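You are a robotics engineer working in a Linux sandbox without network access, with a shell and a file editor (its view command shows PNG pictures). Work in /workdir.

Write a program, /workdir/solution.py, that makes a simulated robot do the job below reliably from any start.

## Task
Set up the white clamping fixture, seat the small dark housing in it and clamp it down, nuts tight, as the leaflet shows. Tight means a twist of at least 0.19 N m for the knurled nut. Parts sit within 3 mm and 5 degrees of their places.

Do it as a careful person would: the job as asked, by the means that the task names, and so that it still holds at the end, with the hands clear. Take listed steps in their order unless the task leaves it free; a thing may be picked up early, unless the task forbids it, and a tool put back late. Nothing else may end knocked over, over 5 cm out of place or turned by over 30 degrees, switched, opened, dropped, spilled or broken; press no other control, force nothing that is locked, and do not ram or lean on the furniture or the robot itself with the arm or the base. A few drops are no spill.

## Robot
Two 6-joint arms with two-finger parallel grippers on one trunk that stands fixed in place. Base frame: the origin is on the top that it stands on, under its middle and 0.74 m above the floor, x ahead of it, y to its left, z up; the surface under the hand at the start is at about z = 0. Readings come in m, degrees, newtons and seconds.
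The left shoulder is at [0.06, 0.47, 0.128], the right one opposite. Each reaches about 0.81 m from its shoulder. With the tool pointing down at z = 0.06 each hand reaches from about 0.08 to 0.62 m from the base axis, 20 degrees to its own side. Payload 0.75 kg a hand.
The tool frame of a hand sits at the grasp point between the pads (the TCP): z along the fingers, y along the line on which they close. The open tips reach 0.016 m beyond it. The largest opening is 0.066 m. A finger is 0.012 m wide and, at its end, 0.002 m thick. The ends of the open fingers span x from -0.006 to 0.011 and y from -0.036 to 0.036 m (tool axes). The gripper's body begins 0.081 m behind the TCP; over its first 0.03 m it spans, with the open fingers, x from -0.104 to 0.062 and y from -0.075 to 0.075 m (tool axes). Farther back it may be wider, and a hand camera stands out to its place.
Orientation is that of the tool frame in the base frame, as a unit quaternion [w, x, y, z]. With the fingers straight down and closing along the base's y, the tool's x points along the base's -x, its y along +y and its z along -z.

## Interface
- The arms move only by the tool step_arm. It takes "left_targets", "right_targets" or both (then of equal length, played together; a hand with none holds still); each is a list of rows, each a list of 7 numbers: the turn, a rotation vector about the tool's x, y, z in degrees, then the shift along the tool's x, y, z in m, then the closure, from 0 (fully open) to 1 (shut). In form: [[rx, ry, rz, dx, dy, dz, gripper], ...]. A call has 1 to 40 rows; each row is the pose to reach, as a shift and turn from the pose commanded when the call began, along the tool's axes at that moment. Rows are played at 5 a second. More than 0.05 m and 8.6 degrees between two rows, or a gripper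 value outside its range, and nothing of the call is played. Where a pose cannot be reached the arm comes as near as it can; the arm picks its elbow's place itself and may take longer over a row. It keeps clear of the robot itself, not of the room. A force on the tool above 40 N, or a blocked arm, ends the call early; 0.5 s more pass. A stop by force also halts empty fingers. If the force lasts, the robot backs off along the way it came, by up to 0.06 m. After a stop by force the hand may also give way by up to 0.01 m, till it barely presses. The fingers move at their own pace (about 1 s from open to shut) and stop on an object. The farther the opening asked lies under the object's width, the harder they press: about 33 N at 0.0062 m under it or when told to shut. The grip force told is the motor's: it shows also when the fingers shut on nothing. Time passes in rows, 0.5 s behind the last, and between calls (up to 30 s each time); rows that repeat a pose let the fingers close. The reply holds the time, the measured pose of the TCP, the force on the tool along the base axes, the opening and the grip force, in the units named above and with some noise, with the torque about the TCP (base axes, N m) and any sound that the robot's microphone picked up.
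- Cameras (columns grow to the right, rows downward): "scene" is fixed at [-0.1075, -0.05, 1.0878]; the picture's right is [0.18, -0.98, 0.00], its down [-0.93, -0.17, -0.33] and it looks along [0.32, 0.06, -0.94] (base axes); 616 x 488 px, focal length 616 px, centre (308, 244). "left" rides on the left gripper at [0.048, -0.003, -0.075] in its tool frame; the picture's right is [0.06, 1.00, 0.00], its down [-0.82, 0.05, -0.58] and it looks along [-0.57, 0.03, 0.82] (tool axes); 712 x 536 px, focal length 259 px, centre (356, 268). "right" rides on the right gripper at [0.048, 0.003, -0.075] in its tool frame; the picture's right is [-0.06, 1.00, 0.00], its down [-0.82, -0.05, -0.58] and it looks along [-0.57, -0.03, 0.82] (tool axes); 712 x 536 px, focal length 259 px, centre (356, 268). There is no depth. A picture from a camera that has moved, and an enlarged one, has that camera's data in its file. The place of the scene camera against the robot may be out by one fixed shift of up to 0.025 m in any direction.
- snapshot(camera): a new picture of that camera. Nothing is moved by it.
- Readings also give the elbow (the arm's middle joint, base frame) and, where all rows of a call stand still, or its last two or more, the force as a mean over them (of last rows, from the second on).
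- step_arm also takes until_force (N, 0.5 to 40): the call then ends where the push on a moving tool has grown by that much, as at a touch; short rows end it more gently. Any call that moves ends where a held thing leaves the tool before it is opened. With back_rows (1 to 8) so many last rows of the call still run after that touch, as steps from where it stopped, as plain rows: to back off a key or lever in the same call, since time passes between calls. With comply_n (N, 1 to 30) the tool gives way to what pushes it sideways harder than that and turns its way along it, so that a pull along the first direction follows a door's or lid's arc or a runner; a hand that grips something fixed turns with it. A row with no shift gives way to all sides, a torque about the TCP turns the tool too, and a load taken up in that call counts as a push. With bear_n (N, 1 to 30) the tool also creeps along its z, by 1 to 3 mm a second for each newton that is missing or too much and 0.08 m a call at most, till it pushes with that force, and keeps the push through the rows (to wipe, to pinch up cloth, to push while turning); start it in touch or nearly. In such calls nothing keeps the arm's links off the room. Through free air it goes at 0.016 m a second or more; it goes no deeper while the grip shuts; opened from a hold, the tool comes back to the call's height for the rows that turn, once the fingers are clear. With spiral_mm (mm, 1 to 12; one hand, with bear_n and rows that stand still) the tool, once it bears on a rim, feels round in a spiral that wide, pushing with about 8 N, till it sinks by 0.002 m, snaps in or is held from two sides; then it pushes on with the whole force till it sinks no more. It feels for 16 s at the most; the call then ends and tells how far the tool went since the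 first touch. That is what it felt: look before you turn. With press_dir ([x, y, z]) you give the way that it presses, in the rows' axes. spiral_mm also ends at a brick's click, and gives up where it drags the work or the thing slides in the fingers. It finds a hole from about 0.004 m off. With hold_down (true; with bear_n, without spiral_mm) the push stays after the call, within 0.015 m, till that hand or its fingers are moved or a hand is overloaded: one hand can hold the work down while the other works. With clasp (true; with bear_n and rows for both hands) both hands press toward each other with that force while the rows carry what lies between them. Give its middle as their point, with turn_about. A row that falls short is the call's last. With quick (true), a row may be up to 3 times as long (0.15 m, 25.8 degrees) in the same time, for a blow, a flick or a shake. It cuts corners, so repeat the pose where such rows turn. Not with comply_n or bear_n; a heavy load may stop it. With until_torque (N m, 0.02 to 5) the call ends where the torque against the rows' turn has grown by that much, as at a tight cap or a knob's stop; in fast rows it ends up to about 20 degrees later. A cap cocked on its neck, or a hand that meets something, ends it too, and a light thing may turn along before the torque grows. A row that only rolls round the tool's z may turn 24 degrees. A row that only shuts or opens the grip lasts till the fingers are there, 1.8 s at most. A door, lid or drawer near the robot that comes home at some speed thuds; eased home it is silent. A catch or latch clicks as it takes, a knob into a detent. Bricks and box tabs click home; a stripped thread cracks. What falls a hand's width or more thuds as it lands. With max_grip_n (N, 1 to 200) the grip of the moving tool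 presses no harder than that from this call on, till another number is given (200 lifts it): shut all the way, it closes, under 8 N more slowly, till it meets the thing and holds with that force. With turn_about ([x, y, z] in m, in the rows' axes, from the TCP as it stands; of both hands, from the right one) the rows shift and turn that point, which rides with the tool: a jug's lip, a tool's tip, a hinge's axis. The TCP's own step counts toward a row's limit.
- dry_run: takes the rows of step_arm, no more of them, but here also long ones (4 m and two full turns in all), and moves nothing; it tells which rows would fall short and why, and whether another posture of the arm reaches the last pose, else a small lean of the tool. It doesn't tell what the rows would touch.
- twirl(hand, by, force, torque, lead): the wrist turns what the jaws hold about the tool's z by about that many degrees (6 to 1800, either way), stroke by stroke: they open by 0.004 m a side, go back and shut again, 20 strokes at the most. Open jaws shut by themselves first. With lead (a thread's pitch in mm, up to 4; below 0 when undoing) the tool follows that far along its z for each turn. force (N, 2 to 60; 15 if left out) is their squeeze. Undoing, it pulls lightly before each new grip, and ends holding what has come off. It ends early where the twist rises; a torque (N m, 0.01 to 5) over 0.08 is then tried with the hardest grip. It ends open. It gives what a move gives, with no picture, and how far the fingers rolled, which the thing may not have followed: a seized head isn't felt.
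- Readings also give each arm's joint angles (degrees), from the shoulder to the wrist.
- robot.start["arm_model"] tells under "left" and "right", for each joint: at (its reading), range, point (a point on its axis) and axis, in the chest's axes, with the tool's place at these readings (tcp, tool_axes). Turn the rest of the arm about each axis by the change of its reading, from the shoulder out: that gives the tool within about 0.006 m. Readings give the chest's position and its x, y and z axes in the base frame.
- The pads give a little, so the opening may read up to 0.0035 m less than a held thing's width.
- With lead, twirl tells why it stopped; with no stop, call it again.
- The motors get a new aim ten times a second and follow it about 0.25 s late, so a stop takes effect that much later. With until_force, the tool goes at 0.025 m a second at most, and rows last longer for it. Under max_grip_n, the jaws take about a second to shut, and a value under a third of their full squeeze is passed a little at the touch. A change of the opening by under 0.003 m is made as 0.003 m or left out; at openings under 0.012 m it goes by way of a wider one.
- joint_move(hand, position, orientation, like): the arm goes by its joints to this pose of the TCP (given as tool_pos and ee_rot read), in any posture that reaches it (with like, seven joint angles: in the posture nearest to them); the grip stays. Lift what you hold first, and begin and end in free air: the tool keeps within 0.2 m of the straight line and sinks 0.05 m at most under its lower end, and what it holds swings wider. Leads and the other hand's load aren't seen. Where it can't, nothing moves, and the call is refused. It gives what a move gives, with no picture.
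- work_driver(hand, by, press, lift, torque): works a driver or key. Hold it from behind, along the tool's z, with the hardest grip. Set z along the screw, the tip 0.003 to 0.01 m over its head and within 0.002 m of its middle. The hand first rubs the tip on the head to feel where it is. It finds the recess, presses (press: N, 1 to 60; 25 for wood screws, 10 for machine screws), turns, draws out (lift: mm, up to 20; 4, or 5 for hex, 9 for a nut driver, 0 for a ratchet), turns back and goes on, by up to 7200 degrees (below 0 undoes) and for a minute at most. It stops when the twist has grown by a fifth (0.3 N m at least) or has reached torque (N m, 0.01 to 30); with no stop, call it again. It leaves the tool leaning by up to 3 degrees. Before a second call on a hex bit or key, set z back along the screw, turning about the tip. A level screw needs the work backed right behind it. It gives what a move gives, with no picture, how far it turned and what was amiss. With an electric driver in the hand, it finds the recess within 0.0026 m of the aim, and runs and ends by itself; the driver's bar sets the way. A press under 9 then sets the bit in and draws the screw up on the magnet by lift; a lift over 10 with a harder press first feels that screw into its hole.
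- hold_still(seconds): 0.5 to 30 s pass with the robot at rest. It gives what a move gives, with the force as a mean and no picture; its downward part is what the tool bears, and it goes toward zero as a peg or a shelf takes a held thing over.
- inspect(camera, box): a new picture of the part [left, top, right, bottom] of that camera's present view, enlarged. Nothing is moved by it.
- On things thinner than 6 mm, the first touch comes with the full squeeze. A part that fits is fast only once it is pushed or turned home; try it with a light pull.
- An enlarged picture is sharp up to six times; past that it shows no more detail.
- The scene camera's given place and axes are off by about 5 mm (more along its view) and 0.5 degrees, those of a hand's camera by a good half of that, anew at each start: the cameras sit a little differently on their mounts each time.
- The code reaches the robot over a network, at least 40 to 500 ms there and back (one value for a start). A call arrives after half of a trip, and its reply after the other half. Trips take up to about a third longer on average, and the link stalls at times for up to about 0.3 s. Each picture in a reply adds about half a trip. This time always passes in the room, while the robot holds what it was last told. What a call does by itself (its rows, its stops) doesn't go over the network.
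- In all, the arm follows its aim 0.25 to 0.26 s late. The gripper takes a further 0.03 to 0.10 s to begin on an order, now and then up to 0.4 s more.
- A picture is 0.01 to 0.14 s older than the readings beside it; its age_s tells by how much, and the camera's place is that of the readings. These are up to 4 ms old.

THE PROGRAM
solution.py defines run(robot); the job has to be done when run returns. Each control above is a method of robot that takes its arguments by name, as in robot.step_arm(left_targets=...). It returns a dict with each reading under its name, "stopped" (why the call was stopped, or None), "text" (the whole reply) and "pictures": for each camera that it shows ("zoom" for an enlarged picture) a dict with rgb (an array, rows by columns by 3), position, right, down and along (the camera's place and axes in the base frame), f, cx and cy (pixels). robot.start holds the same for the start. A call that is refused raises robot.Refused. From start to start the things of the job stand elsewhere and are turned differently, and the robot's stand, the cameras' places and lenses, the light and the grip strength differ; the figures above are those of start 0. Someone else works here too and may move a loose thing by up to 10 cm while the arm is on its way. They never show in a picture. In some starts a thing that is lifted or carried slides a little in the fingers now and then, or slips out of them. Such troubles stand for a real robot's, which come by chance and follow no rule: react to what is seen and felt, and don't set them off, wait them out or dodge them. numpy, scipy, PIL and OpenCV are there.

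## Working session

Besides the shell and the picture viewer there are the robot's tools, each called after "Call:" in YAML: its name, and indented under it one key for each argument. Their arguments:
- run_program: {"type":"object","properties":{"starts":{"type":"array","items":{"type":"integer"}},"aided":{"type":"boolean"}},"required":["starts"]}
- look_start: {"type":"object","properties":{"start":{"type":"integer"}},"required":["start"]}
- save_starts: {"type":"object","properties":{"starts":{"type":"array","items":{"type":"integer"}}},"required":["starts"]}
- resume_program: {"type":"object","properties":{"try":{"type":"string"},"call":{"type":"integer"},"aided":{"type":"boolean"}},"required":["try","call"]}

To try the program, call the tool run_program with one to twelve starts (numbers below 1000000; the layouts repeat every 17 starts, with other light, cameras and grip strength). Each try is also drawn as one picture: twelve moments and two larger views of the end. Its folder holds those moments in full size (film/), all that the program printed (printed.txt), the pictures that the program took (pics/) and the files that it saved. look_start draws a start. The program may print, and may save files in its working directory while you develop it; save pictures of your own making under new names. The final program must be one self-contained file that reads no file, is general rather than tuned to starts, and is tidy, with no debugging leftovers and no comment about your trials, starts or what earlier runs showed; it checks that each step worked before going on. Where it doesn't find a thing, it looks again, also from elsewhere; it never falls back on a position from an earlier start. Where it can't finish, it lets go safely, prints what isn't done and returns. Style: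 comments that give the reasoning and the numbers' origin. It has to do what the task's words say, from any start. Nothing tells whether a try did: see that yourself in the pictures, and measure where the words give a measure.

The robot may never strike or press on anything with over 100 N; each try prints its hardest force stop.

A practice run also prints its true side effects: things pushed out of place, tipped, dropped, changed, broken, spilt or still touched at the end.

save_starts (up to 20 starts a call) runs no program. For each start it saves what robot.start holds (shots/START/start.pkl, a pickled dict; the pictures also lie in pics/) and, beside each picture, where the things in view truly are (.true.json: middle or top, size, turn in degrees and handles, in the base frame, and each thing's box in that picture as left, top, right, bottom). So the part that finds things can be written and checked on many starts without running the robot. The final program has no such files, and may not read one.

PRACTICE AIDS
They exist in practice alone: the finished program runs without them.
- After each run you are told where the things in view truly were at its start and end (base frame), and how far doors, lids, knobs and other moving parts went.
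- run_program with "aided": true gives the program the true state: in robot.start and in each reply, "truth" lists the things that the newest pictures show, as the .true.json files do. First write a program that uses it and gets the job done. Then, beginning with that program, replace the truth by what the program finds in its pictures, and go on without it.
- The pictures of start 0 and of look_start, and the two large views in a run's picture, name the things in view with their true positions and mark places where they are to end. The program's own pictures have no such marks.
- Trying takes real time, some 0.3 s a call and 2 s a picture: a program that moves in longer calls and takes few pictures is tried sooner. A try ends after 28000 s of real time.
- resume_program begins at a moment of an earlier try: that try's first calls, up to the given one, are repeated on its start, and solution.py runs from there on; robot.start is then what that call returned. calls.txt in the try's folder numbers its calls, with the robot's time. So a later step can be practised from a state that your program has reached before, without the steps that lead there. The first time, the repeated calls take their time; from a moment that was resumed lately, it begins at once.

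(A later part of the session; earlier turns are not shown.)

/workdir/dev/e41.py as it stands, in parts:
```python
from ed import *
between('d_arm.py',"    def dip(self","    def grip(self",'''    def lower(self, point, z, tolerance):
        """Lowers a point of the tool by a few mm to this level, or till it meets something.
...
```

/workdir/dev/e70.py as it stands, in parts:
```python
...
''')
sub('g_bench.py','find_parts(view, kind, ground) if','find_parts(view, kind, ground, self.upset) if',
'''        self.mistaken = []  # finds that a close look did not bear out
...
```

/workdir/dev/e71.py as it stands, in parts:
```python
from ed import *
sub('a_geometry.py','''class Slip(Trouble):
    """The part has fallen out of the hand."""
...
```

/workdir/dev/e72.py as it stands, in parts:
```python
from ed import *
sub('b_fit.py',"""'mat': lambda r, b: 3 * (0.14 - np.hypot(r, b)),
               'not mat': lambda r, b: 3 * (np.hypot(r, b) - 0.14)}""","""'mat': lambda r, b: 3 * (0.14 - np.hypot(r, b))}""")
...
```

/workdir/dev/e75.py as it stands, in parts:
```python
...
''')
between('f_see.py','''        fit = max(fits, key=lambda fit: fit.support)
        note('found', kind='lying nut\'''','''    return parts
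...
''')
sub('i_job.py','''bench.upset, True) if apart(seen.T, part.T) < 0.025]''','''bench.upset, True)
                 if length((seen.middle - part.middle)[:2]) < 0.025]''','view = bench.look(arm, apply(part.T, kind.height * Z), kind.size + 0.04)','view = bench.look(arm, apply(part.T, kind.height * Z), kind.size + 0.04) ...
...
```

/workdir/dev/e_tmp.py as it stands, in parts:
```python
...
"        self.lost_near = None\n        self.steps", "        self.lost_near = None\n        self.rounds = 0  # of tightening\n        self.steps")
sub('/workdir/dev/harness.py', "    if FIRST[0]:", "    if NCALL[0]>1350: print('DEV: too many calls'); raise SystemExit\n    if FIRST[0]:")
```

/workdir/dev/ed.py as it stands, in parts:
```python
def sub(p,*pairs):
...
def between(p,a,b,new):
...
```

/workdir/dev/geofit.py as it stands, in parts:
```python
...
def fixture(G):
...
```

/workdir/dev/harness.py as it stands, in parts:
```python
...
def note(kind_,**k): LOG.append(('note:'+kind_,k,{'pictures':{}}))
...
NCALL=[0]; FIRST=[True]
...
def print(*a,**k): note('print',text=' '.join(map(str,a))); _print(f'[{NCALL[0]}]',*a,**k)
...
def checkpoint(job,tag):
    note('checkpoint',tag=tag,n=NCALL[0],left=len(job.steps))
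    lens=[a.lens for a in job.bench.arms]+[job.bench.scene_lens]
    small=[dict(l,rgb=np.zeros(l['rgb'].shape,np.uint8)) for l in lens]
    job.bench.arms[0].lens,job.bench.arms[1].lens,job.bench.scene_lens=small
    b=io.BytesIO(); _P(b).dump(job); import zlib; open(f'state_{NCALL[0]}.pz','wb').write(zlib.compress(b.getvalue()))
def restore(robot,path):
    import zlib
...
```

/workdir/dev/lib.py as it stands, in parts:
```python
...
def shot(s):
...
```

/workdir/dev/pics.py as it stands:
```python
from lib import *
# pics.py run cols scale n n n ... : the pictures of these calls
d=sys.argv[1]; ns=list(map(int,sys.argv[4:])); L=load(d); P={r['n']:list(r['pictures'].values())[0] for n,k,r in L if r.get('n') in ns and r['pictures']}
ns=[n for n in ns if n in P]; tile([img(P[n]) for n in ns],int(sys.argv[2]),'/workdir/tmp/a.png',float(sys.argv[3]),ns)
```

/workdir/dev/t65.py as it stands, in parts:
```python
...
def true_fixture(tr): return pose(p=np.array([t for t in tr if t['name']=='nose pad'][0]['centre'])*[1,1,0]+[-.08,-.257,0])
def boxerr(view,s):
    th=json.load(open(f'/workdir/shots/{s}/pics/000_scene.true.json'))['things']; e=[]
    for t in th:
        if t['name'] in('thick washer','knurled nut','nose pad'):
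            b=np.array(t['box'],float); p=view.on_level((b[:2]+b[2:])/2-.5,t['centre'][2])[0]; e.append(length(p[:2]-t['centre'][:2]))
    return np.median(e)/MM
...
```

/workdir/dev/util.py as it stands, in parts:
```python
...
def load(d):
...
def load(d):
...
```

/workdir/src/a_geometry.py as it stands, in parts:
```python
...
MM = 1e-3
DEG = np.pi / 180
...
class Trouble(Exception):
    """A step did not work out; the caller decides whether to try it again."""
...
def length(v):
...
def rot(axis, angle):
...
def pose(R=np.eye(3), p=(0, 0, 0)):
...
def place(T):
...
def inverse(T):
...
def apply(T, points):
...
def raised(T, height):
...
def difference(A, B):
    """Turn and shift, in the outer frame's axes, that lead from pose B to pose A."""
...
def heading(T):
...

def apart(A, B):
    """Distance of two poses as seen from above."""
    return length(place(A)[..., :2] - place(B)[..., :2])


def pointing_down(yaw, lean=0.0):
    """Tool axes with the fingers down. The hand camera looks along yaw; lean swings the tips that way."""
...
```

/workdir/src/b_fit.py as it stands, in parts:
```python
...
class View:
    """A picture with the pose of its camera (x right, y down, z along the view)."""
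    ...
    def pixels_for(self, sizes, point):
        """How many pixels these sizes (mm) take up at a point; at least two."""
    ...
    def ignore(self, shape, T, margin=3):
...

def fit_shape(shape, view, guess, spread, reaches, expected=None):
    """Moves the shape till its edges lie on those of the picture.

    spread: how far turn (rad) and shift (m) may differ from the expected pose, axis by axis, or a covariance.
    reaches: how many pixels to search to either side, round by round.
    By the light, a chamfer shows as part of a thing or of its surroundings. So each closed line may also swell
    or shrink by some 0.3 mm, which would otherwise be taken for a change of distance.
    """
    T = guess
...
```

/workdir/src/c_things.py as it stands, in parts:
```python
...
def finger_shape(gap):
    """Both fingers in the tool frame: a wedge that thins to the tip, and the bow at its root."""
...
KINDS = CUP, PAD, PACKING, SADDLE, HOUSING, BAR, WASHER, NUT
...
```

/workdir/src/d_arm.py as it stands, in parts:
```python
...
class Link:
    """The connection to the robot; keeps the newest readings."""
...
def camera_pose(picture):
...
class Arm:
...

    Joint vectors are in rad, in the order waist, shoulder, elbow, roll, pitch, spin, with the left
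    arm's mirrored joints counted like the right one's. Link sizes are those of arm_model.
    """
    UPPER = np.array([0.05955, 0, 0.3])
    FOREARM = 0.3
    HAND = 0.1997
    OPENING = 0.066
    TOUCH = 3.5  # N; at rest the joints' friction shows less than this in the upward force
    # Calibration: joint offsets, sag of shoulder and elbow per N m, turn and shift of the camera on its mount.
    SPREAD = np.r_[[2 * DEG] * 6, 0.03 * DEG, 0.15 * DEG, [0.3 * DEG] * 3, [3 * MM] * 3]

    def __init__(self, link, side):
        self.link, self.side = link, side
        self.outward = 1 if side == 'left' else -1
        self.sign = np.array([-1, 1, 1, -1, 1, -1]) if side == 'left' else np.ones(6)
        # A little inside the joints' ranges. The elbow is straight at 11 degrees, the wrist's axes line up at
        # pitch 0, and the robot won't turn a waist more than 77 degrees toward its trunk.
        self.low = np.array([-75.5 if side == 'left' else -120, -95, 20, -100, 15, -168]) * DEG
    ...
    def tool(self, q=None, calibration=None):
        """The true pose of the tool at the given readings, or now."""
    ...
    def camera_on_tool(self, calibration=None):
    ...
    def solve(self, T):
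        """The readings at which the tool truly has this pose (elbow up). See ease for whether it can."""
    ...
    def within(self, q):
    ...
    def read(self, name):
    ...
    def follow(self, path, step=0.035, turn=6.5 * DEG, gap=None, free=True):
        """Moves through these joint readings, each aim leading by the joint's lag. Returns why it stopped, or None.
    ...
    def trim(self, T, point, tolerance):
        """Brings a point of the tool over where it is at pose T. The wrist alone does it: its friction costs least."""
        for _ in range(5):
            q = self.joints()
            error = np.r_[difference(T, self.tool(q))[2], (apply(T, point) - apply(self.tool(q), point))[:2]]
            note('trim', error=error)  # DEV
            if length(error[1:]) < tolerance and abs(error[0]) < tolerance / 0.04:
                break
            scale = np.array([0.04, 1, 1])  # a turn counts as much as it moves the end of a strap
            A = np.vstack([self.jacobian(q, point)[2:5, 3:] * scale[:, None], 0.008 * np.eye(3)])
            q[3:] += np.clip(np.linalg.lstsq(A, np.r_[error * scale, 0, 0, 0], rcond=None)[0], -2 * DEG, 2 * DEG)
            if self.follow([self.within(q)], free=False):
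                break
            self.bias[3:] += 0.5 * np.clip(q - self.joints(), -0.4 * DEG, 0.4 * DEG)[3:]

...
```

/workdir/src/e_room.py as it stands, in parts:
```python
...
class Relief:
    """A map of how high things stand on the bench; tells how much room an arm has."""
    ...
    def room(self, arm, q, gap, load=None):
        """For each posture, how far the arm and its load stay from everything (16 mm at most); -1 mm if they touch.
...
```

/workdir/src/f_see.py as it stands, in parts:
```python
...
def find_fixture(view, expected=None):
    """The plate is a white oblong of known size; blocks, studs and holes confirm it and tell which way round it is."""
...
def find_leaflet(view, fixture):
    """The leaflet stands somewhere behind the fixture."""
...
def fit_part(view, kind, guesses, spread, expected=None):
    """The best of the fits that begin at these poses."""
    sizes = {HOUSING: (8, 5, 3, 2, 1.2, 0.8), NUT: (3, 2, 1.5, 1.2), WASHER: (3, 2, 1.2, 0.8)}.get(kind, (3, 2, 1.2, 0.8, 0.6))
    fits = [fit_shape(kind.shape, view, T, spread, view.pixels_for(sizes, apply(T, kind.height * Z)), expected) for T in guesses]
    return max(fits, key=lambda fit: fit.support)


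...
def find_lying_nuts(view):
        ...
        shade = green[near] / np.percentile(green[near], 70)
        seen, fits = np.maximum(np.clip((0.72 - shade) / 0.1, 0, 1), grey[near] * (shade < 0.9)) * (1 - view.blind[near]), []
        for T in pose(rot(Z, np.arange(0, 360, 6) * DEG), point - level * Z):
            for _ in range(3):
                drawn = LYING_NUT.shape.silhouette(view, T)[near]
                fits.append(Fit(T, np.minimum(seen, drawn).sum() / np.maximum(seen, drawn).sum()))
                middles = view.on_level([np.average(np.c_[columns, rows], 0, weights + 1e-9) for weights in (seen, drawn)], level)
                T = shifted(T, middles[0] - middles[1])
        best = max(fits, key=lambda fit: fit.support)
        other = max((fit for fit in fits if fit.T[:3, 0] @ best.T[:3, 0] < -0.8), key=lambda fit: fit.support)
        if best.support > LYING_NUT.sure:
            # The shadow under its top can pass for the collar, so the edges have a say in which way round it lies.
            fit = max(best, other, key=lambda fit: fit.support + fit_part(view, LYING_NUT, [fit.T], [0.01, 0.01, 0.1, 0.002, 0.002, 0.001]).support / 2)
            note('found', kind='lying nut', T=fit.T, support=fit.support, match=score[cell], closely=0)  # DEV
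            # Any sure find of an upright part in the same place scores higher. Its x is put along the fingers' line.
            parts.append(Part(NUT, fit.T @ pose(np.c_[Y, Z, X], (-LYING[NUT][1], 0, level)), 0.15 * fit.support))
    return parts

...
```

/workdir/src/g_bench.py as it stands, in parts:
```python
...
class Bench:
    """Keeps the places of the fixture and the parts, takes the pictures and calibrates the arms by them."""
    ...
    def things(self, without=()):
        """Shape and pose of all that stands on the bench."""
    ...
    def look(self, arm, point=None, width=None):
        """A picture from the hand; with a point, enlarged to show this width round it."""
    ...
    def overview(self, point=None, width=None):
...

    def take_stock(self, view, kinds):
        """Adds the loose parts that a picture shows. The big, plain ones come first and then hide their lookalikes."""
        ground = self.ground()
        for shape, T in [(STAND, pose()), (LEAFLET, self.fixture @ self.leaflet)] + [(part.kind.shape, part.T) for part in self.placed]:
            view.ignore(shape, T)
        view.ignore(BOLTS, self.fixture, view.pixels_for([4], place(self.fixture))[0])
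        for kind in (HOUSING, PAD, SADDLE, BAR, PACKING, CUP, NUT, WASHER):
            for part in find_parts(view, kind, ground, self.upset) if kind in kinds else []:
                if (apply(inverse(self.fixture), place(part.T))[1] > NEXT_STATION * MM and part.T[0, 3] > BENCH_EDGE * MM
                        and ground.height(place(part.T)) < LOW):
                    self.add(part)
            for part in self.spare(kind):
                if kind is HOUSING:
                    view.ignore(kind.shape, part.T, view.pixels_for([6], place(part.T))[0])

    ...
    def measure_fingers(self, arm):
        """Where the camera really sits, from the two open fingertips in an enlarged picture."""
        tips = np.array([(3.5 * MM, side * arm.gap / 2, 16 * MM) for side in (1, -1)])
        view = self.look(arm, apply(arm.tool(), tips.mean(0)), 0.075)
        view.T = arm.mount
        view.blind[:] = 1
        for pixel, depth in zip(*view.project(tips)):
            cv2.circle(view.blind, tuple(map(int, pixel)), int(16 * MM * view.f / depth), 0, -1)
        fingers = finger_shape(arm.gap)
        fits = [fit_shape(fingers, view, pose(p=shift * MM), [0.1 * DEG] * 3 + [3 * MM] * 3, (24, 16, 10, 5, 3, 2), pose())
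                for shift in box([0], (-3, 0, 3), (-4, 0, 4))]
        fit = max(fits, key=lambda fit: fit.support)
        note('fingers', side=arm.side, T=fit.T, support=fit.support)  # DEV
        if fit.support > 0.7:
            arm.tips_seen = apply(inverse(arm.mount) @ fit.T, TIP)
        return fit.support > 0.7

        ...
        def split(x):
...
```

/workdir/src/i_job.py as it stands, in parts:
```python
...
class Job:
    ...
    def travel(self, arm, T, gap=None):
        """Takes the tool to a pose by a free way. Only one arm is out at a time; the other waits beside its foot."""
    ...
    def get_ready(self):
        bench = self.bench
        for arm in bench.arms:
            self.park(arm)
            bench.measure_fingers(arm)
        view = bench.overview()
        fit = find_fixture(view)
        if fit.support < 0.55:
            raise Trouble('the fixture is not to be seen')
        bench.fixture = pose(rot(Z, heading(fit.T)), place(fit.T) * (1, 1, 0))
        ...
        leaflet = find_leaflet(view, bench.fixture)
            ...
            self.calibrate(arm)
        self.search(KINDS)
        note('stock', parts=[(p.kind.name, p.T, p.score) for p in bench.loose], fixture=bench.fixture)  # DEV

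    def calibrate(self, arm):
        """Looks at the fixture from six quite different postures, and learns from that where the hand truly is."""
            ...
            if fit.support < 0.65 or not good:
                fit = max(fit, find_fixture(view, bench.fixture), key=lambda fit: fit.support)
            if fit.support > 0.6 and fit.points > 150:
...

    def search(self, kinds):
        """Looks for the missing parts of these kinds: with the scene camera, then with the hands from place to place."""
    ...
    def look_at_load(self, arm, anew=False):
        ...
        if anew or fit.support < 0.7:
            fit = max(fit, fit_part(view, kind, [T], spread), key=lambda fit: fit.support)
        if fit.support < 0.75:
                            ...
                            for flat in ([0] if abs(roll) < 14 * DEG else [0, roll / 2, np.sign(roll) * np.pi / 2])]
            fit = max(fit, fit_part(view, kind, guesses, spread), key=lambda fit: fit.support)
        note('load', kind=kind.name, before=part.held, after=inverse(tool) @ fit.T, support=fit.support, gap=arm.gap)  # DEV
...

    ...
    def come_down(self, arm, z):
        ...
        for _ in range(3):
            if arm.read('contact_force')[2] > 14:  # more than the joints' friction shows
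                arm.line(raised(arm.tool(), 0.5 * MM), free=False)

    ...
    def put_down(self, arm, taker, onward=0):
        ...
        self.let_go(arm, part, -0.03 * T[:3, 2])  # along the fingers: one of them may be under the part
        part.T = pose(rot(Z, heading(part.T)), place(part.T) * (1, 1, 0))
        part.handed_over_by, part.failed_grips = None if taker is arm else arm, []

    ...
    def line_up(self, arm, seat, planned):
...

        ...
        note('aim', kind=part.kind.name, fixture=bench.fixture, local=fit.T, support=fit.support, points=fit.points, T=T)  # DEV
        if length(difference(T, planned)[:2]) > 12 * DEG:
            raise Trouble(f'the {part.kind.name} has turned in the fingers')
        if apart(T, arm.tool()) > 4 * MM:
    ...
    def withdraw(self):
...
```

```bash
cd /workdir/dev; sed -i "s/if t\['name'\] in('thick washer'/if 'box' in t and t['name'] in('thick washer'/" t65.py; OMP_NUM_THREADS=1 OPENBLAS_NUM_THREADS=1 python t65.py
```

```text
17 L0 cam [-0.38 -0.68  0.54] sup 0.76 n 382 off [ 0. -0.  0.] [20.  3. -1.] raw 20 | exp 0.76 err 2 | leaflet 0.79 n 161 [140. 219.] -2
1003 L0 cam [-0.06  0.11  1.09] sup 0.79 n 358 off [-0.  0. -0.] [13. -5.  8.] raw 17 | exp 0.79 err 2 | leaflet 0.72 n 122 [145. 220.] -3
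0 L0 cam [-0.11 -0.05  1.09] sup 0.77 n 351 off [-0. -0. -0.] [23.  2.  0.] raw 23 | exp 0.77 err 1 | leaflet 0.59 n 122 [142. 221.] -2
34 L0 cam [-0.07  0.24  1.06] sup 0.78 n 350 off [-1. -0. -0.] [ 26. -24.   2.] raw 36 | exp 0.79 err 2 | leaflet 0.66 n 148 [140. 216.] -2
35 L1 cam [-0.13  0.38  0.88] sup 0.86 n 385 off [-0.  0.  0.] [ -0. -22.   2.] raw 25 | exp 0.86 err 1 | leaflet 0.83 n 166 [146. 146.] -4
1004 L1 cam [-0.23 -0.47  0.86] sup 0.80 n 373 off [-0. -0. -0.] [-11.  -8.   1.] raw 12 | exp 0.80 err 1 | leaflet 0.61 n 147 [145. 147.] -4
18 L1 cam [-0.43 -0.54  0.62] sup 0.86 n 385 off [0. 0. 0.] [ -5.  13. -10.] raw 15 | exp 0.86 err 2 | leaflet 0.80 n 184 [147. 151.] -4
1 L1 cam [0.01 0.12 1.03] sup 0.79 n 328 off [-0.  0. -0.] [-7. 12.  0.] raw 12 | exp 0.80 err 1 | leaflet 0.70 n 161 [146. 147.] -4
2 L2 cam [-0.01 -0.11  1.09] sup 0.45 n 339 off [ -8.   4. 101.] [ 80. 200.  -4.] raw 11 | exp 0.45 err 2 | leaflet 0.85 n 120 [128.  75.] -0
1005 L2 cam [-0.1  -0.12  1.43] sup 0.47 n 318 off [-0. -1. -0.] [18. 24. 10.] raw 33 | exp 0.49 err 1 | leaflet 0.92 n 163 [121.  75.] -0
19 L2 cam [-0.11  0.05  1.04] sup 0.59 n 319 off [ 0.  0. -0.] [-13.  -4.   7.] raw 12 | exp 0.59 err 1 | leaflet 0.88 n 153 [122.  72.] 1
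36 L2 cam [ 0.04 -0.08  1.1 ] sup 0.38 n 321 off [  -1.   -1. -180.] [224.  87.  -7.] raw 17 | exp 0.49 err 1 | leaflet 0.72 n 148 [122.  75.] -1
3 L3 cam [0.05 0.11 1.11] sup 0.56 n 326 off [-1. -3.  0.] [  6. -23.  -1.] raw 27 | exp 0.59 err 3 | leaflet 0.80 n 144 [127.  77.] -1
1006 L3 cam [-0.27  0.41  0.88] sup 0.92 n 326 off [-0.  1. -0.] [-28. -10.  -4.] raw 33 | exp 0.92 err 2 | leaflet 0.82 n 170 [127.  76.] -0
20 L3 cam [-0.07 -0.25  1.11] sup 0.86 n 361 off [-0. -1. -0.] [ 21. -15.   4.] raw 27 | exp 0.86 err 1 | leaflet 0.87 n 191 [127.  74.] -1
21 L4 cam [-0.04 -0.08  1.38] sup 0.41 n 322 off [   8.    8. -173.] [214.  85.   6.] raw 21 | exp 0.52 err 1 | leaflet 0.78 n 169 [153. 101.] -2
1007 L4 cam [-0.08 -0.08  1.37] sup 0.40 n 313 off [ 7. -2.  1.] [232. 126. -39.] raw 29 | exp 0.47 err 1 | leaflet 0.98 n 169 [152. 101.] -2
4 L4 cam [ 0.1  -0.09  1.05] sup 0.41 n 380 off [  1. -10.  -1.] [186. 103.  69.] raw 13 | exp 0.60 err 1 | leaflet 0.71 n 125 [151. 102.] -2
5 L5 cam [-0.22  0.12  1.39] sup 0.83 n 310 off [-0. -0.  0.] [-20.   1.   3.] raw 19 | exp 0.83 err 1 | leaflet 0.91 n 143 [162. 120.] 0
1008 L5 cam [ 0.1  -0.05  1.09] sup 0.40 n 352 off [  13.    5. -178.] [213. 119.  35.] raw 15 | exp 0.60 err 1 | leaflet 0.91 n 137 [163. 122.] -0
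22 L5 cam [-0.03 -0.2   1.04] sup 0.43 n 330 off [-2.  8. -1.] [217. 117. -26.] raw 22 | exp 0.40 err 1 | leaflet 0.90 n 147 [163. 122.] -0
1009 L6 cam [-0.01 -0.11  1.11] sup 0.84 n 331 off [0. 0. 0.] [ 1. 20.  4.] raw 19 | exp 0.84 err 1 | leaflet 1.00 n 107 [163. 122.] -0
23 L6 cam [-0.01 -0.14  1.11] sup 0.84 n 321 off [ 0. -0. -0.] [-16.  -4.  -2.] raw 16 | exp 0.84 err 1 | leaflet 1.00 n 166 [163. 122.] -0
6 L6 cam [-0.12 -0.25  1.07] sup 0.84 n 320 off [ 0.  0. -0.] [-2. 17. -2.] raw 17 | exp 0.84 err 1 | leaflet 0.86 n 157 [162. 119.] 0
24 L7 cam [ 0.09 -0.18  1.09] sup 0.93 n 341 off [-0. -0.  0.] [  2. -12.  -1.] raw 14 | exp 0.94 err 1 | leaflet 1.00 n 152 [163. 121.] -0
7 L7 cam [-0.15 -0.43  0.93] sup 0.87 n 334 off [ 0.  0. -0.] [21. -1. -0.] raw 23 | exp 0.87 err 2 | leaflet 0.99 n 166 [163. 123.] -0
1010 L7 cam [-0.05  0.25  1.36] sup 0.62 n 321 off [-0. -0. -0.] [ 16. -13.   2.] raw 22 | exp 0.62 err 2 | leaflet 0.82 n 137 [162. 120.] 0
8 L8 cam [-0.04 -0.26  1.36] sup 0.57 n 330 off [ 0.  0. -0.] [22. -6. -4.] raw 23 | exp 0.58 err 2 | leaflet 0.90 n 168 [164. 122.] -1
25 L8 cam [-0.11 -0.26  1.34] sup 0.59 n 331 off [ 1. -1.  0.] [ 1. -1.  8.] raw 4 | exp 0.61 err 1 | leaflet 0.75 n 170 [161. 123.] 0
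1011 L8 cam [0.11 0.04 1.06] sup 0.70 n 354 off [ 0. -0. -1.] [12. -3. -8.] raw 11 | exp 0.70 err 1 | leaflet 0.72 n 114 [162. 119.] 0
26 L9 cam [-0.05  0.05  0.99] sup 0.78 n 330 off [-0.  0.  1.] [8. 5. 8.] raw 9 | exp 0.79 err 2 | leaflet 0.51 n 125 [131. 117.] -2
9 L9 cam [0.05 0.15 1.11] sup 0.72 n 332 off [ 0. -0. -0.] [-1. 20.  5.] raw 18 | exp 0.72 err 1 | leaflet 0.77 n 118 [132. 117.] -2
1012 L9 cam [0.05 0.07 1.01] sup 0.69 n 313 off [ 0.  0. -0.] [ 1. 18.  7.] raw 16 | exp 0.69 err 2 | leaflet 0.92 n 160 [132. 118.] -2
27 L10 cam [-0.09  0.24  1.13] sup 0.84 n 307 off [-0. -0.  0.] [ 6. 23. 13.] raw 20 | exp 0.84 err 1 | leaflet 1.00 n 151 [163. 120.] 0
1013 L10 cam [-0.07  0.23  1.14] sup 0.81 n 296 off [ 1.  0. -0.] [-14.  19.  -8.] raw 24 | exp 0.81 err 1 | leaflet 1.00 n 140 [162. 119.] 0
10 L10 cam [-0.13 -0.02  1.52] sup 0.80 n 311 off [-1.  0. -0.] [13. -4.  6.] raw 15 | exp 0.81 err 1 | leaflet 1.00 n 96 [163. 122.] 0
11 L11 cam [0.02 0.19 1.09] sup 0.95 n 332 off [ 1. -0.  0.] [-9.  3. 14.] raw 7 | exp 0.95 err 1 | leaflet 0.90 n 174 [140. 149.] 6
28 L11 cam [-0.07  0.07  1.1 ] sup 0.90 n 324 off [-0. -0. -0.] [-11.   7.  -1.] raw 13 | exp 0.90 err 1 | leaflet 0.89 n 176 [139. 152.] 6
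1014 L11 cam [-0.07  0.1   1.09] sup 0.92 n 300 off [-1. -1. -1.] [ -3. -24.  -4.] raw 24 | exp 0.92 err 1 | leaflet 1.00 n 154 [139. 150.] 6
29 L12 cam [-0.12  0.01  1.09] sup 0.84 n 322 off [ 0. -0. -0.] [ 2. 11.  2.] raw 11 | exp 0.84 err 1 | leaflet 0.93 n 173 [123.  78.] -0
1015 L12 cam [-0.01 -0.25  1.11] sup 0.87 n 327 off [-0. -0. -0.] [  4. -27.   8.] raw 26 | exp 0.87 err 1 | leaflet 0.90 n 168 [123.  78.] -0
12 L12 cam [-0.06  0.2   1.08] sup 0.78 n 339 off [-0. -0.  0.] [21. -0.  9.] raw 23 | exp 0.78 err 1 | leaflet 0.90 n 138 [123.  78.] -0
1016 L13 cam [ 0.03 -0.16  1.12] sup 0.90 n 321 off [ 0. -0. -0.] [-7.  9.  8.] raw 12 | exp 0.90 err 1 | leaflet 1.00 n 140 [144. 140.] -0
13 L13 cam [-0.11  0.11  1.09] sup 0.91 n 343 off [ 1. -1. -0.] [20.  5. -1.] raw 21 | exp 0.91 err 1 | leaflet 0.73 n 113 [143. 140.] -0
30 L13 cam [ 0.01 -0.27  1.09] sup 0.81 n 360 off [0. 0. 0.] [-24.  12.   3.] raw 27 | exp 0.81 err 1 | leaflet 0.83 n 172 [143. 140.] -0
1000 L14 cam [ 0.01 -0.26  1.21] sup 0.87 n 349 off [ 0. -0. -0.] [ -5. -17.  -2.] raw 18 | exp 0.88 err 2 | leaflet 0.82 n 168 [162. 119.] 0
14 L14 cam [ 0.03 -0.1   1.19] sup 0.41 n 340 off [10.  7.  5.] [258. 134. -39.] raw 22 | exp 0.51 err 2 | leaflet 0.93 n 150 [163. 122.] -0
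31 L14 cam [ 0.03 -0.08  1.19] sup 0.43 n 346 off [-2. -6. -0.] [246. 144.  -0.] raw 19 | exp 0.48 err 3 | leaflet 0.69 n 149 [160. 126.] 0
1017 L14 cam [ 0.01 -0.18  1.22] sup 0.85 n 336 off [-0. -0.  1.] [ 7. 19.  7.] raw 18 | exp 0.86 err 1 | leaflet 0.88 n 127 [162. 119.] 0
1001 L15 cam [ 0.03 -0.19  1.06] sup 0.43 n 334 off [-1.  5. -2.] [217. 141. -21.] raw 14 | exp 0.50 err 1 | leaflet 0.94 n 155 [159. 116.] -1
1018 L15 cam [-0.63 -1.09  1.11] sup 0.62 n 263 off [-0.  0. -0.] [12. -1. -6.] raw 11 | exp 0.62 err 1 | leaflet 0.80 n 112 [158. 116.] -1
15 L15 cam [ 0.01 -0.16  1.06] sup 0.39 n 335 off [   1.   13. -176.] [221.  93. -23.] raw 23 | exp 0.45 err 1 | leaflet 0.91 n 163 [158. 116.] -1
32 L15 cam [-0.02 -0.47  0.93] sup 0.54 n 367 off [ 0. -0.  0.] [ 15. -13.  13.] raw 21 | exp 0.54 err 1 | leaflet 0.69 n 131 [158. 117.] -2
1019 L16 cam [ 0.04 -0.04  1.12] sup 0.95 n 351 off [ 0.  0. -0.] [ -1. -14.  -6.] raw 16 | exp 0.96 err 1 | leaflet 0.91 n 136 [149. 134.] -2
33 L16 cam [ 0.03 -0.05  1.12] sup 0.95 n 352 off [-1.  0.  1.] [11. -5. -1.] raw 12 | exp 0.95 err 1 | leaflet 0.83 n 121 [148. 134.] -2
1002 L16 cam [-0.26  0.47  0.78] sup 0.92 n 371 off [-0. -0. -0.] [  5. -18.   5.] raw 22 | exp 0.92 err 2 | leaflet 0.61 n 142 [144.  19.] -2
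16 L16 cam [-0.04  0.    1.1 ] sup 0.97 n 343 off [-0. -0.  0.] [-13. -20.   4.] raw 24 | exp 0.97 err 1 | leaflet 0.75 n 109 [148. 134.] -2
```

```bash
cd /workdir/dev; cat > t66.py <<'E'
from lib import *
import os
from multiprocessing import Pool
from t65 import true_fixture
def one(s):
    st,tr=shot(s); F=true_fixture(shot(s%17)[1]); B=Bench(Link(types.SimpleNamespace(start=st))); out=f'{s} L{s%17}'
    for arm in B.arms:
        v=View(st['pictures'][arm.side],arm.tool()@arm.camera_on_tool(),B.mats[arm.side]); v.ignore(finger_shape(arm.gap),arm.tool(),3)
        fit=find_fixture(v); d=difference(fit.T,F)
        out+=f' | {arm.side} at {np.round(place(arm.tool())-place(F),2)} sup {fit.support:.2f} n {fit.points} off {np.round(d[:3]/DEG)} {np.round(d[3:]/MM)}'
    return out
if __name__=='__main__':
    S=sorted((int(x) for x in os.listdir('/workdir/shots')),key=lambda s:s%17)[::2]
    with Pool(2) as P:
        for o in P.imap(one,S): print(o,flush=True)
E
OMP_NUM_THREADS=1 OPENBLAS_NUM_THREADS=1 python t66.py; cat x20.py | head -80; cat ed.py
```

```text
17 L0 | left at [-0.04  0.24  0.29] sup 0.98 n 422 off [ 1.  1. -8.] [-34.   5.  -3.] | right at [-0.04 -0.05  0.31] sup 0.71 n 429 off [ 2. -0. -0.] [-1. 17.  2.]
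0 L0 | left at [-0.04  0.25  0.29] sup 0.93 n 405 off [ 1.  1. -8.] [-36.   4.  -5.] | right at [-0.01 -0.01  0.29] sup 0.76 n 499 off [ 2. -0. -1.] [-0. 20.  1.]
35 L1 | left at [0.01 0.25 0.29] sup 0.97 n 449 off [1. 1. 0.] [ 2. 13. -8.] | right at [-0.01  0.04  0.29] sup 0.78 n 528 off [ 3.  2. -1.] [-13.  17.   1.]
18 L1 | left at [0.01 0.25 0.29] sup 0.89 n 445 off [1. 1. 0.] [ 4. 11. -8.] | right at [ 0.04 -0.01  0.29] sup 0.73 n 514 off [ 3.  1. -1.] [-13.  19.   4.]
2 L2 | left at [-0.05  0.32  0.29] sup 0.91 n 294 off [ 0. -3. -1.] [6. 4. 1.] | right at [-0.09  0.1   0.29] sup 0.81 n 350 off [ 1. -1.  1.] [ 2. 11.  6.]
19 L2 | left at [-0.07  0.35  0.29] sup 0.95 n 256 off [ 1. -2. -1.] [10.  3. -5.] | right at [-0.1   0.06  0.29] sup 0.79 n 328 off [ 1. -2.  1.] [ 5. 10.  4.]
3 L3 | left at [-0.09  0.27  0.29] sup 0.95 n 236 off [-0. -1.  3.] [12.  2.  7.] | right at [-0.09  0.01  0.29] sup 0.94 n 387 off [-0. -1. -3.] [ 5. -3.  7.]
20 L3 | left at [-0.04  0.32  0.29] sup 0.92 n 309 off [-0. -1.  3.] [20.  4. -4.] | right at [-0.07 -0.41  0.32] sup 0.83 n 303 off [-1. -0. -3.] [22. -9. -7.]
1007 L4 | left at [-0.06  0.28  0.29] sup 0.88 n 332 off [ 3. -2.  2.] [19. 17. -8.] | right at [-0.09  0.04  0.29] sup 0.79 n 368 off [ 1.  2. -3.] [-8. -2. -2.]
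5 L5 | left at [-0.04  0.41  0.32] sup 0.58 n 360 off [  -1.    3. -179.] [  3.  12. -13.] | right at [-0.07 -0.36  0.32] sup 0.78 n 339 off [ 1.  1. -1.] [2. 4. 4.]
22 L5 | left at [-0.04  0.37  0.29] sup 0.91 n 315 off [2. 0. 0.] [ -0.  16. -12.] | right at [-0.09  0.05  0.29] sup 0.77 n 362 off [ 0.  1. -2.] [-4. -2.  0.]
23 L6 | left at [-0.02  0.4   0.32] sup 0.41 n 272 off [ -14.  -17. -100.] [409. 212. -28.] | right at [-0.02 -0.36  0.32] sup 0.76 n 410 off [-1.  0.  0.] [-3. -7. -5.]
24 L7 | left at [-0.08  0.26  0.29] sup 0.87 n 252 off [ 1. -2.  3.] [27.  8. -5.] | right at [-0.07 -0.41  0.32] sup 0.76 n 339 off [-1.  3. -2.] [ -3. -12.  -9.]
1010 L7 | left at [-0.05  0.34  0.29] sup 0.93 n 270 off [ 1. -1.  3.] [23. 13. -4.] | right at [-0.09 -0.01  0.29] sup 0.85 n 381 off [-3.  0. -2.] [ 10. -26.   0.]
25 L8 | left at [-0.09  0.24  0.29] sup 0.90 n 263 off [-0.  1.  2.] [3. 8. 7.] | right at [-0.06 -0.01  0.29] sup 0.74 n 390 off [-4. -1.  3.] [ 10. -22.   3.]
26 L9 | left at [-0.08  0.21  0.29] sup 0.91 n 331 off [ 1. -4. -1.] [13.  2. -6.] | right at [-0.06 -0.01  0.31] sup 0.72 n 351 off [-0. -2. -2.] [15.  7.  1.]
1012 L9 | left at [-0.09  0.23  0.29] sup 0.91 n 272 off [ 1. -3. -1.] [12. -1.  2.] | right at [-0.08 -0.04  0.29] sup 0.80 n 323 off [-0. -2. -1.] [10.  5.  2.]
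1013 L10 | left at [0.03 0.73 0.28] sup 0.20 n 255 off [  11.    3. -124.] [159. 314. -10.] | right at [ 0.02 -0.16  0.29] sup 0.82 n 560 off [ 3. -2. -4.] [26. 24.  1.]
11 L11 | left at [-0.07  0.36  0.29] sup 0.97 n 237 off [ 1. -5. -1.] [18.  5. -3.] | right at [-0.07 -0.41  0.32] sup 0.91 n 326 off [-2. -1. -1.] [ 10. -12.  -8.]
1014 L11 | left at [-0.01  0.4   0.29] sup 0.91 n 251 off [ 2. -3. -1.] [ 13.  16. -11.] | right at [-0.07 -0.41  0.32] sup 0.89 n 316 off [-2. -1. -1.] [12. -8. -6.]
1015 L12 | left at [-0.07  0.45  0.31] sup 0.98 n 175 off [-1.  3. -1.] [-24.  -4.   3.] | right at [-0.07 -0.41  0.32] sup 0.57 n 213 off [ 6. -2. -4.] [48. 23. 10.]
1016 L13 | left at [-0.09  0.31  0.36] sup 0.89 n 416 off [ 0.  2. -2.] [-27.   2.   1.] | right at [-0.07 -0.51  0.32] sup 0.48 n 283 off [3. 0. 2.] [ 218. -598.   -1.]
30 L13 | left at [0.02 0.34 0.29] sup 0.93 n 261 off [-1.  2. -2.] [-20.   1.  11.] | right at [-0.07 -0.51  0.32] sup 0.53 n 208 off [  -5.    6. -177.] [ 224. -697.  -17.]
14 L14 | left at [-0.05  0.34  0.29] sup 0.96 n 332 off [ 1. -2. -3.] [-5.  0. -4.] | right at [-0.09  0.02  0.29] sup 0.76 n 390 off [ 2. -1. -6.] [1. 6. 3.]
1017 L14 | left at [-0.07  0.25  0.29] sup 0.95 n 338 off [ 0. -2. -3.] [-1. -7. -3.] | right at [-0.07 -0.41  0.32] sup 0.72 n 242 off [ 0. -1. -5.] [49. -6. -2.]
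1018 L15 | left at [-0.06  0.23  0.29] sup 0.93 n 353 off [-1. -2. -2.] [ -2. -13.   6.] | right at [-0.09 -0.01  0.29] sup 0.78 n 367 off [ 1.  1. -1.] [-6.  1. -4.]
32 L15 | left at [-0.08  0.26  0.29] sup 0.94 n 282 off [-1. -2. -3.] [ -1. -13.   5.] | right at [-0.09 -0.02  0.29] sup 0.79 n 340 off [ 1.  1. -1.] [-1.  2. -1.]
33 L16 | left at [-0.08  0.36  0.34] sup 0.93 n 300 off [-0. -0. -0.] [-1.  4. -2.] | right at [-0.07 -0.41  0.32] sup 0.93 n 378 off [-5.  2. -4.] [ 11. -40. -36.]
16 L16 | left at [-0.09  0.28  0.29] sup 0.47 n 237 off [ -7.   0. 178.] [235. 154. -25.] | right at [-0.07 -0.41  0.32] sup 0.96 n 381 off [-5.  2. -3.] [  7. -36. -41.]


def truth_of(job,kind,near):
    job.bench.overview()
    ts=[t for t in job.link.state.get('truth',[]) if kind.name.split()[-1] in t['name']]
    ts=[t for t in ts if length((np.array(t['centre'])-near)[:2])<0.12]
    return [(t['centre'],t['yaw'],t['tilt']) for t in sorted(ts,key=lambda t:length((np.array(t['centre'])-near)[:2]))[:1]]
def best_pick(job,parts):
    b=job.bench
    return min(((picks(arm,Relief(b.things(without=[p])),p)[1].min(),i,j) for i,arm in enumerate(b.arms) for j,p in enumerate(parts)))
def topple(job,kind):
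    b=job.bench; parts=b.spare(kind); c,i,j=best_pick(job,parts); arm,part=b.arms[i],parts[j]
    job.pick(arm,part,np.where(np.abs(LEANS)>40*DEG,0,20.) if kind is NUT else np.zeros(19))
    if kind is NUT:
        up=axes(part.held)@Z; R=rot(Y,np.pi/2*np.sign(up[0]))
        part.held=turned(part.held,R,apply(part.held,0.011*Z)); part.held=part.held@pose(p=-0.002*Z)
        T=resting_place(b,arm,arm); spot=place(T@part.held)*(1,1,0)
    else:
        spot=place(resting_place(b,arm,arm)@part.held)*(1,1,0)
        tools=pose(rot(Z,np.arange(0,360,15)*DEG))@pose(pointing_down(0)@rot(X,np.array([66,-66])*DEG))[:,None]
        tools=shifted(tools,spot-apply(tools,TIP)); tools=raised(tools,-apply(tools,lowest_points(arm))[...,2].min(-1))
        T,c=cheapest(tools,effort(arm,Relief(b.things()),tools,(0,0.03*Z,-0.03*tools[...,:3,2]),arm.gap+LET_GO))
        if not np.isfinite(c):
            print('cannot topple'); job.put_down(arm,arm); return None
    job.travel(arm,raised(T,0.02)); job.line(arm,raised(T,0.006)); job.come_down(arm,apply(T,TIP)[2]-0.003*abs(T[2,1])); job.let_go(arm,part,-0.03*T[:3,2]); b.loose.remove(part)
    b.upset=True; job.lost_near=spot
    return spot
def right_it(job,kind,spot):
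    b=job.bench
    job.search([kind]); print(kind.name,'truth',truth_of(job,kind,spot))
    parts=sorted(b.spare(kind),key=lambda p:length(place(p.T)-spot))[:1]
    print('  found',[(np.round(place(p.T),3),round(tilt(p.T)/DEG),round(p.score,2)) for p in parts])
    if not parts or length(place(parts[0].T)-spot)>0.12: return
    c,i,j=best_pick(job,parts); arm,part=b.arms[i],parts[j]
    job.pick(arm,part,np.zeros(19)); job.put_down(arm,arm); job.park(arm)
    print('  after',truth_of(job,kind,place(part.T)),np.round(place(part.T),3))
def _run(robot):
    job=Job(robot); job.persist(job.get_ready)
    done=[]
    for kind in (NUT,BAR,BAR,BAR):
        if kind in done: continue
        try:
            spot=topple(job,kind)
            if kind is BAR and spot is not None:
                job.search([kind]); t=truth_of(job,kind,spot)
                if not t or abs(t[0][2]-90)>10: print('bar fell flat'); continue
            done.append(kind)
            if spot is not None: job.persist(right_it,job,kind,spot,tries=2)
        except Trouble as t:
            print('failed',kind.name,t); job.persist(job.recover,tries=2)
def sub(p,*pairs):
    p='/workdir/src/'+p if '/' not in p else p
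    s=open(p).read()
    for a,b in zip(pairs[::2],pairs[1::2]):
        assert s.count(a)==1,(p,a,s.count(a)); s=s.replace(a,b)
    open(p,'w').write(s)
def between(p,a,b,new):
    p='/workdir/src/'+p if '/' not in p else p
    s=open(p).read(); assert s.count(a)==1,(a,s.count(a)); i=s.index(a); j=len(s) if b is None else s.index(b,i); open(p,'w').write(s[:i]+new+s[j:])
```

```bash
cd /workdir/dev; cat > e80.py <<'E'
from ed import *
sub('a_geometry.py','''def apart(A, B):''','''def on_mat(T):
    """The pose, stood upright on the mat."""
    return pose(rot(Z, heading(T)), place(T) * (1, 1, 0))


def apart(A, B):''')
sub('g_bench.py','''    def take_stock(self, view, kinds):''','''    def survey(self):
        """Finds fixture and leaflet with the scene camera, and corrects that camera's place by the fixture.

        The arms stood elsewhere at the start, so the picture from then may show what they hide now.
        """
        self.scene_pose = camera_pose(self.scene_lens)
        views = self.overview(), View(self.scene_lens, self.scene_pose, self.mats['scene'])
        fit = best_of(find_fixture(view, self.fixture) for view in views)
        note('survey', support=fit.support, T=fit.T)  # DEV
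        # Other white things confirm up to 45 % of its outline. Where the hands have found it, a glimpse will do.
        if fit.support > (0.55 if self.fixture is None else 0.3):
            self.fixture = on_mat(fit.T) if self.fixture is None else self.fixture
            self.scene_pose = views[0].T = views[1].T = self.fixture @ inverse(fit.T) @ self.scene_pose
        if self.fixture is not None:
            leaflet = best_of(find_leaflet(view, self.fixture) for view in views)
            if leaflet.support > 0.4:  # an arm may hide half of it
                self.leaflet = inverse(self.fixture) @ leaflet.T

    def take_stock(self, view, kinds):''',
"fit = max(fits, key=lambda fit: fit.support)\n        note('fingers'","fit = best_of(fits)\n        note('fingers'")
sub('b_fit.py','''def fit_shape(shape, view''','''def best_of(fits):
    return max(fits, key=lambda fit: fit.support)


def fit_shape(shape, view''')
sub('f_see.py','''    fits = [fit_shape(kind.shape, view, T, spread, view.pixels_for(sizes, apply(T, kind.height * Z)), expected) for T in guesses]
    return max(fits, key=lambda fit: fit.support)''','''    return best_of(fit_shape(kind.shape, view, T, spread, view.pixels_for(sizes, apply(T, kind.height * Z)), expected) for T in guesses)''',
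'''        best = max(fits, key=lambda fit: fit.support)
        other = max((fit for fit in fits if fit.T[:3, 0] @ best.T[:3, 0] < -0.8), key=lambda fit: fit.support)''',
'''        best = best_of(fits)
        other = best_of(fit for fit in fits if fit.T[:3, 0] @ best.T[:3, 0] < -0.8)''')
between('i_job.py','''        view = bench.overview()
        fit = find_fixture(view)''','''        self.search(KINDS)''','''        bench.fixture = None
        if not bench.upset:
            bench.survey()
        hidden = bench.fixture is None
        if hidden:
            self.look_for_fixture()
        for arm in bench.arms:
            self.calibrate(arm)
        if hidden:
            self.withdraw()
            bench.survey()
''')
sub('i_job.py','''    def calibrate(self, arm):''','''    def look_for_fixture(self):
        """With the hands, from higher up than anything stands on the bench."""
        for side, arm in itertools.product((0.18, 0.3, 0.42), self.bench.arms):
            self.travel(arm, pose(pointing_down(0), (0.28, arm.outward * side, 0.3)))
            fit = find_fixture(self.bench.look(arm))
            note('survey', support=fit.support, T=fit.T)  # DEV
            if fit.support > 0.65 and fit.points > 150:
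                self.bench.fixture = on_mat(fit.T)
                return
        raise Trouble('the fixture is not to be seen')

    def calibrate(self, arm):''',
'''fit = max(fit, find_fixture(view, bench.fixture), key=lambda fit: fit.support)''','''fit = best_of([fit, find_fixture(view, bench.fixture)])''',
'''fit = max(fit, fit_part(view, kind, [T], spread), key=lambda fit: fit.support)''','''fit = best_of([fit, fit_part(view, kind, [T], spread)])''',
'''fit = max(fit, fit_part(view, kind, guesses, spread), key=lambda fit: fit.support)''','''fit = best_of([fit, fit_part(view, kind, guesses, spread)])''',
'''part.T = pose(rot(Z, heading(part.T)), place(part.T) * (1, 1, 0))''','''part.T = on_mat(part.T)''',
'''        if length(difference(T, planned)[:2]) > 12 * DEG:
''','''        room = Relief(bench.things()).room(arm, arm.solve(raised(T, np.array([seat.release, seat.entry]))), arm.gap)
        if length(difference(T, planned)[:2]) > (12 if room.min() > 0 else 2) * DEG:
''')
sub('d_arm.py','''            if self.follow([self.within(q)], free=False):
                break
''','''            if self.follow([self.within(q)], free=False) or length(self.read('contact_force')) > self.BUMP:
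                break
''','''    TOUCH = 3.5  # N; at rest the joints' friction shows less than this in the upward force
''','''    TOUCH = 3.5  # N; at rest the joints' friction shows less than this in the upward force
    BUMP = 14  # N; and less than this in any direction
''')
sub('i_job.py',"if arm.read('contact_force')[2] > 14:  # more than the joints' friction shows","if arm.read('contact_force')[2] > arm.BUMP:")
sub('/workdir/dev/harness.py',"open(f'state_{NCALL[0]}.pz','wb').write(zlib.compress(b.getvalue()))","open(f'state_{NCALL[0]}.pz','wb').write(zlib.compress(b.getvalue()))\n    job.bench.arms[0].lens,job.bench.arms[1].lens,job.bench.scene_lens=lens")
E
python e80.py; cat > t67.py <<'E'
from lib import *
from multiprocessing import Pool
def one(d):
    L=load(d); out=[]; side=None; prev=None
    for n,k,r in L:
        if n=='step_arm': side='left' if 'left_targets' in k else 'right'; F=r[side+'_contact_force']; num=r['n']
        if n=='note:trim': out.append((length(np.array(F)),num))
    return d,out
if __name__=='__main__':
    ds=[d.split('/')[-1] for d in sorted(glob.glob('/workdir/runs/027*'))]
    with Pool(2) as P:
        for d,o in P.imap(one,ds):
            if o: a=np.array(o); print(d,len(a),np.percentile(a[:,0],[50,90,99,100]).round(1),[int(n) for f,n in o if f>14][:20])
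E
python t67.py
```

```text
027_start34 174 [1.8 4.3 5.7 7.9] []
027_start36 186 [1.7 4.5 6.2 6.6] []
027_start37 205 [2.2 6.1 8.2 9.5] []
027_start38 216 [2.2 5.4 7.  7.1] []
027_start39 191 [2.  5.2 6.7 7.6] []
027_start40 65 [ 3.8 24.9 34.6 36.9] [66, 67, 74, 75, 76, 77, 78, 90, 92, 99, 100, 101, 102, 103]
027_start41 331 [2.8 5.4 6.7 7.6] []
027_start44 154 [1.5 3.1 5.4 5.9] []
027_start45 175 [2.2 5.5 7.2 8.1] []
027_start47 200 [1.9 6.  7.6 8.4] []
027_start50 211 [2.  5.1 7.2 7.9] []
```

```bash
cd /workdir/dev; python - <<'E'
from ed import *
sub('i_job.py',"        bench.fixture = None\n","        bench.fixture, bench.loose = None, []\n")
E
python show.py 027_start41 712 724 found | head -20; python pics.py 027_start41 3 0.6 702 723 708 731 733 718
```

```text
714 found lying nut (360,-528,0) tilt 0 sup 0.80 match 0.90
714 found knurled nut (273,-512,0) tilt 0 sup 0.55 match 0.39
715 found lying nut (367,-229,0) tilt 0 sup 0.81 match 0.95
718 found lying nut (365,-148,0) tilt 0 sup 0.84 match 1.00
718 found knurled nut (275,-510,0) tilt 0 sup 0.43 match 0.42
719 found lying nut (506,-85,0) tilt 0 sup 0.94 match 1.00
719 found knurled nut (506,-85,0) tilt 0 sup 0.67 match 0.51
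719 found knurled nut (348,-414,0) tilt 0 sup 0.47 match 0.30
720 found knurled nut (441,198,22) tilt 0 sup 0.24 match 0.34
721 found knurled nut (440,203,22) tilt 0 sup 0.21 match 0.33
723 found lying nut (505,-86,0) tilt 0 sup 0.87 match 0.93
723 found knurled nut (504,-87,0) tilt 0 sup 0.73 match 0.50
```

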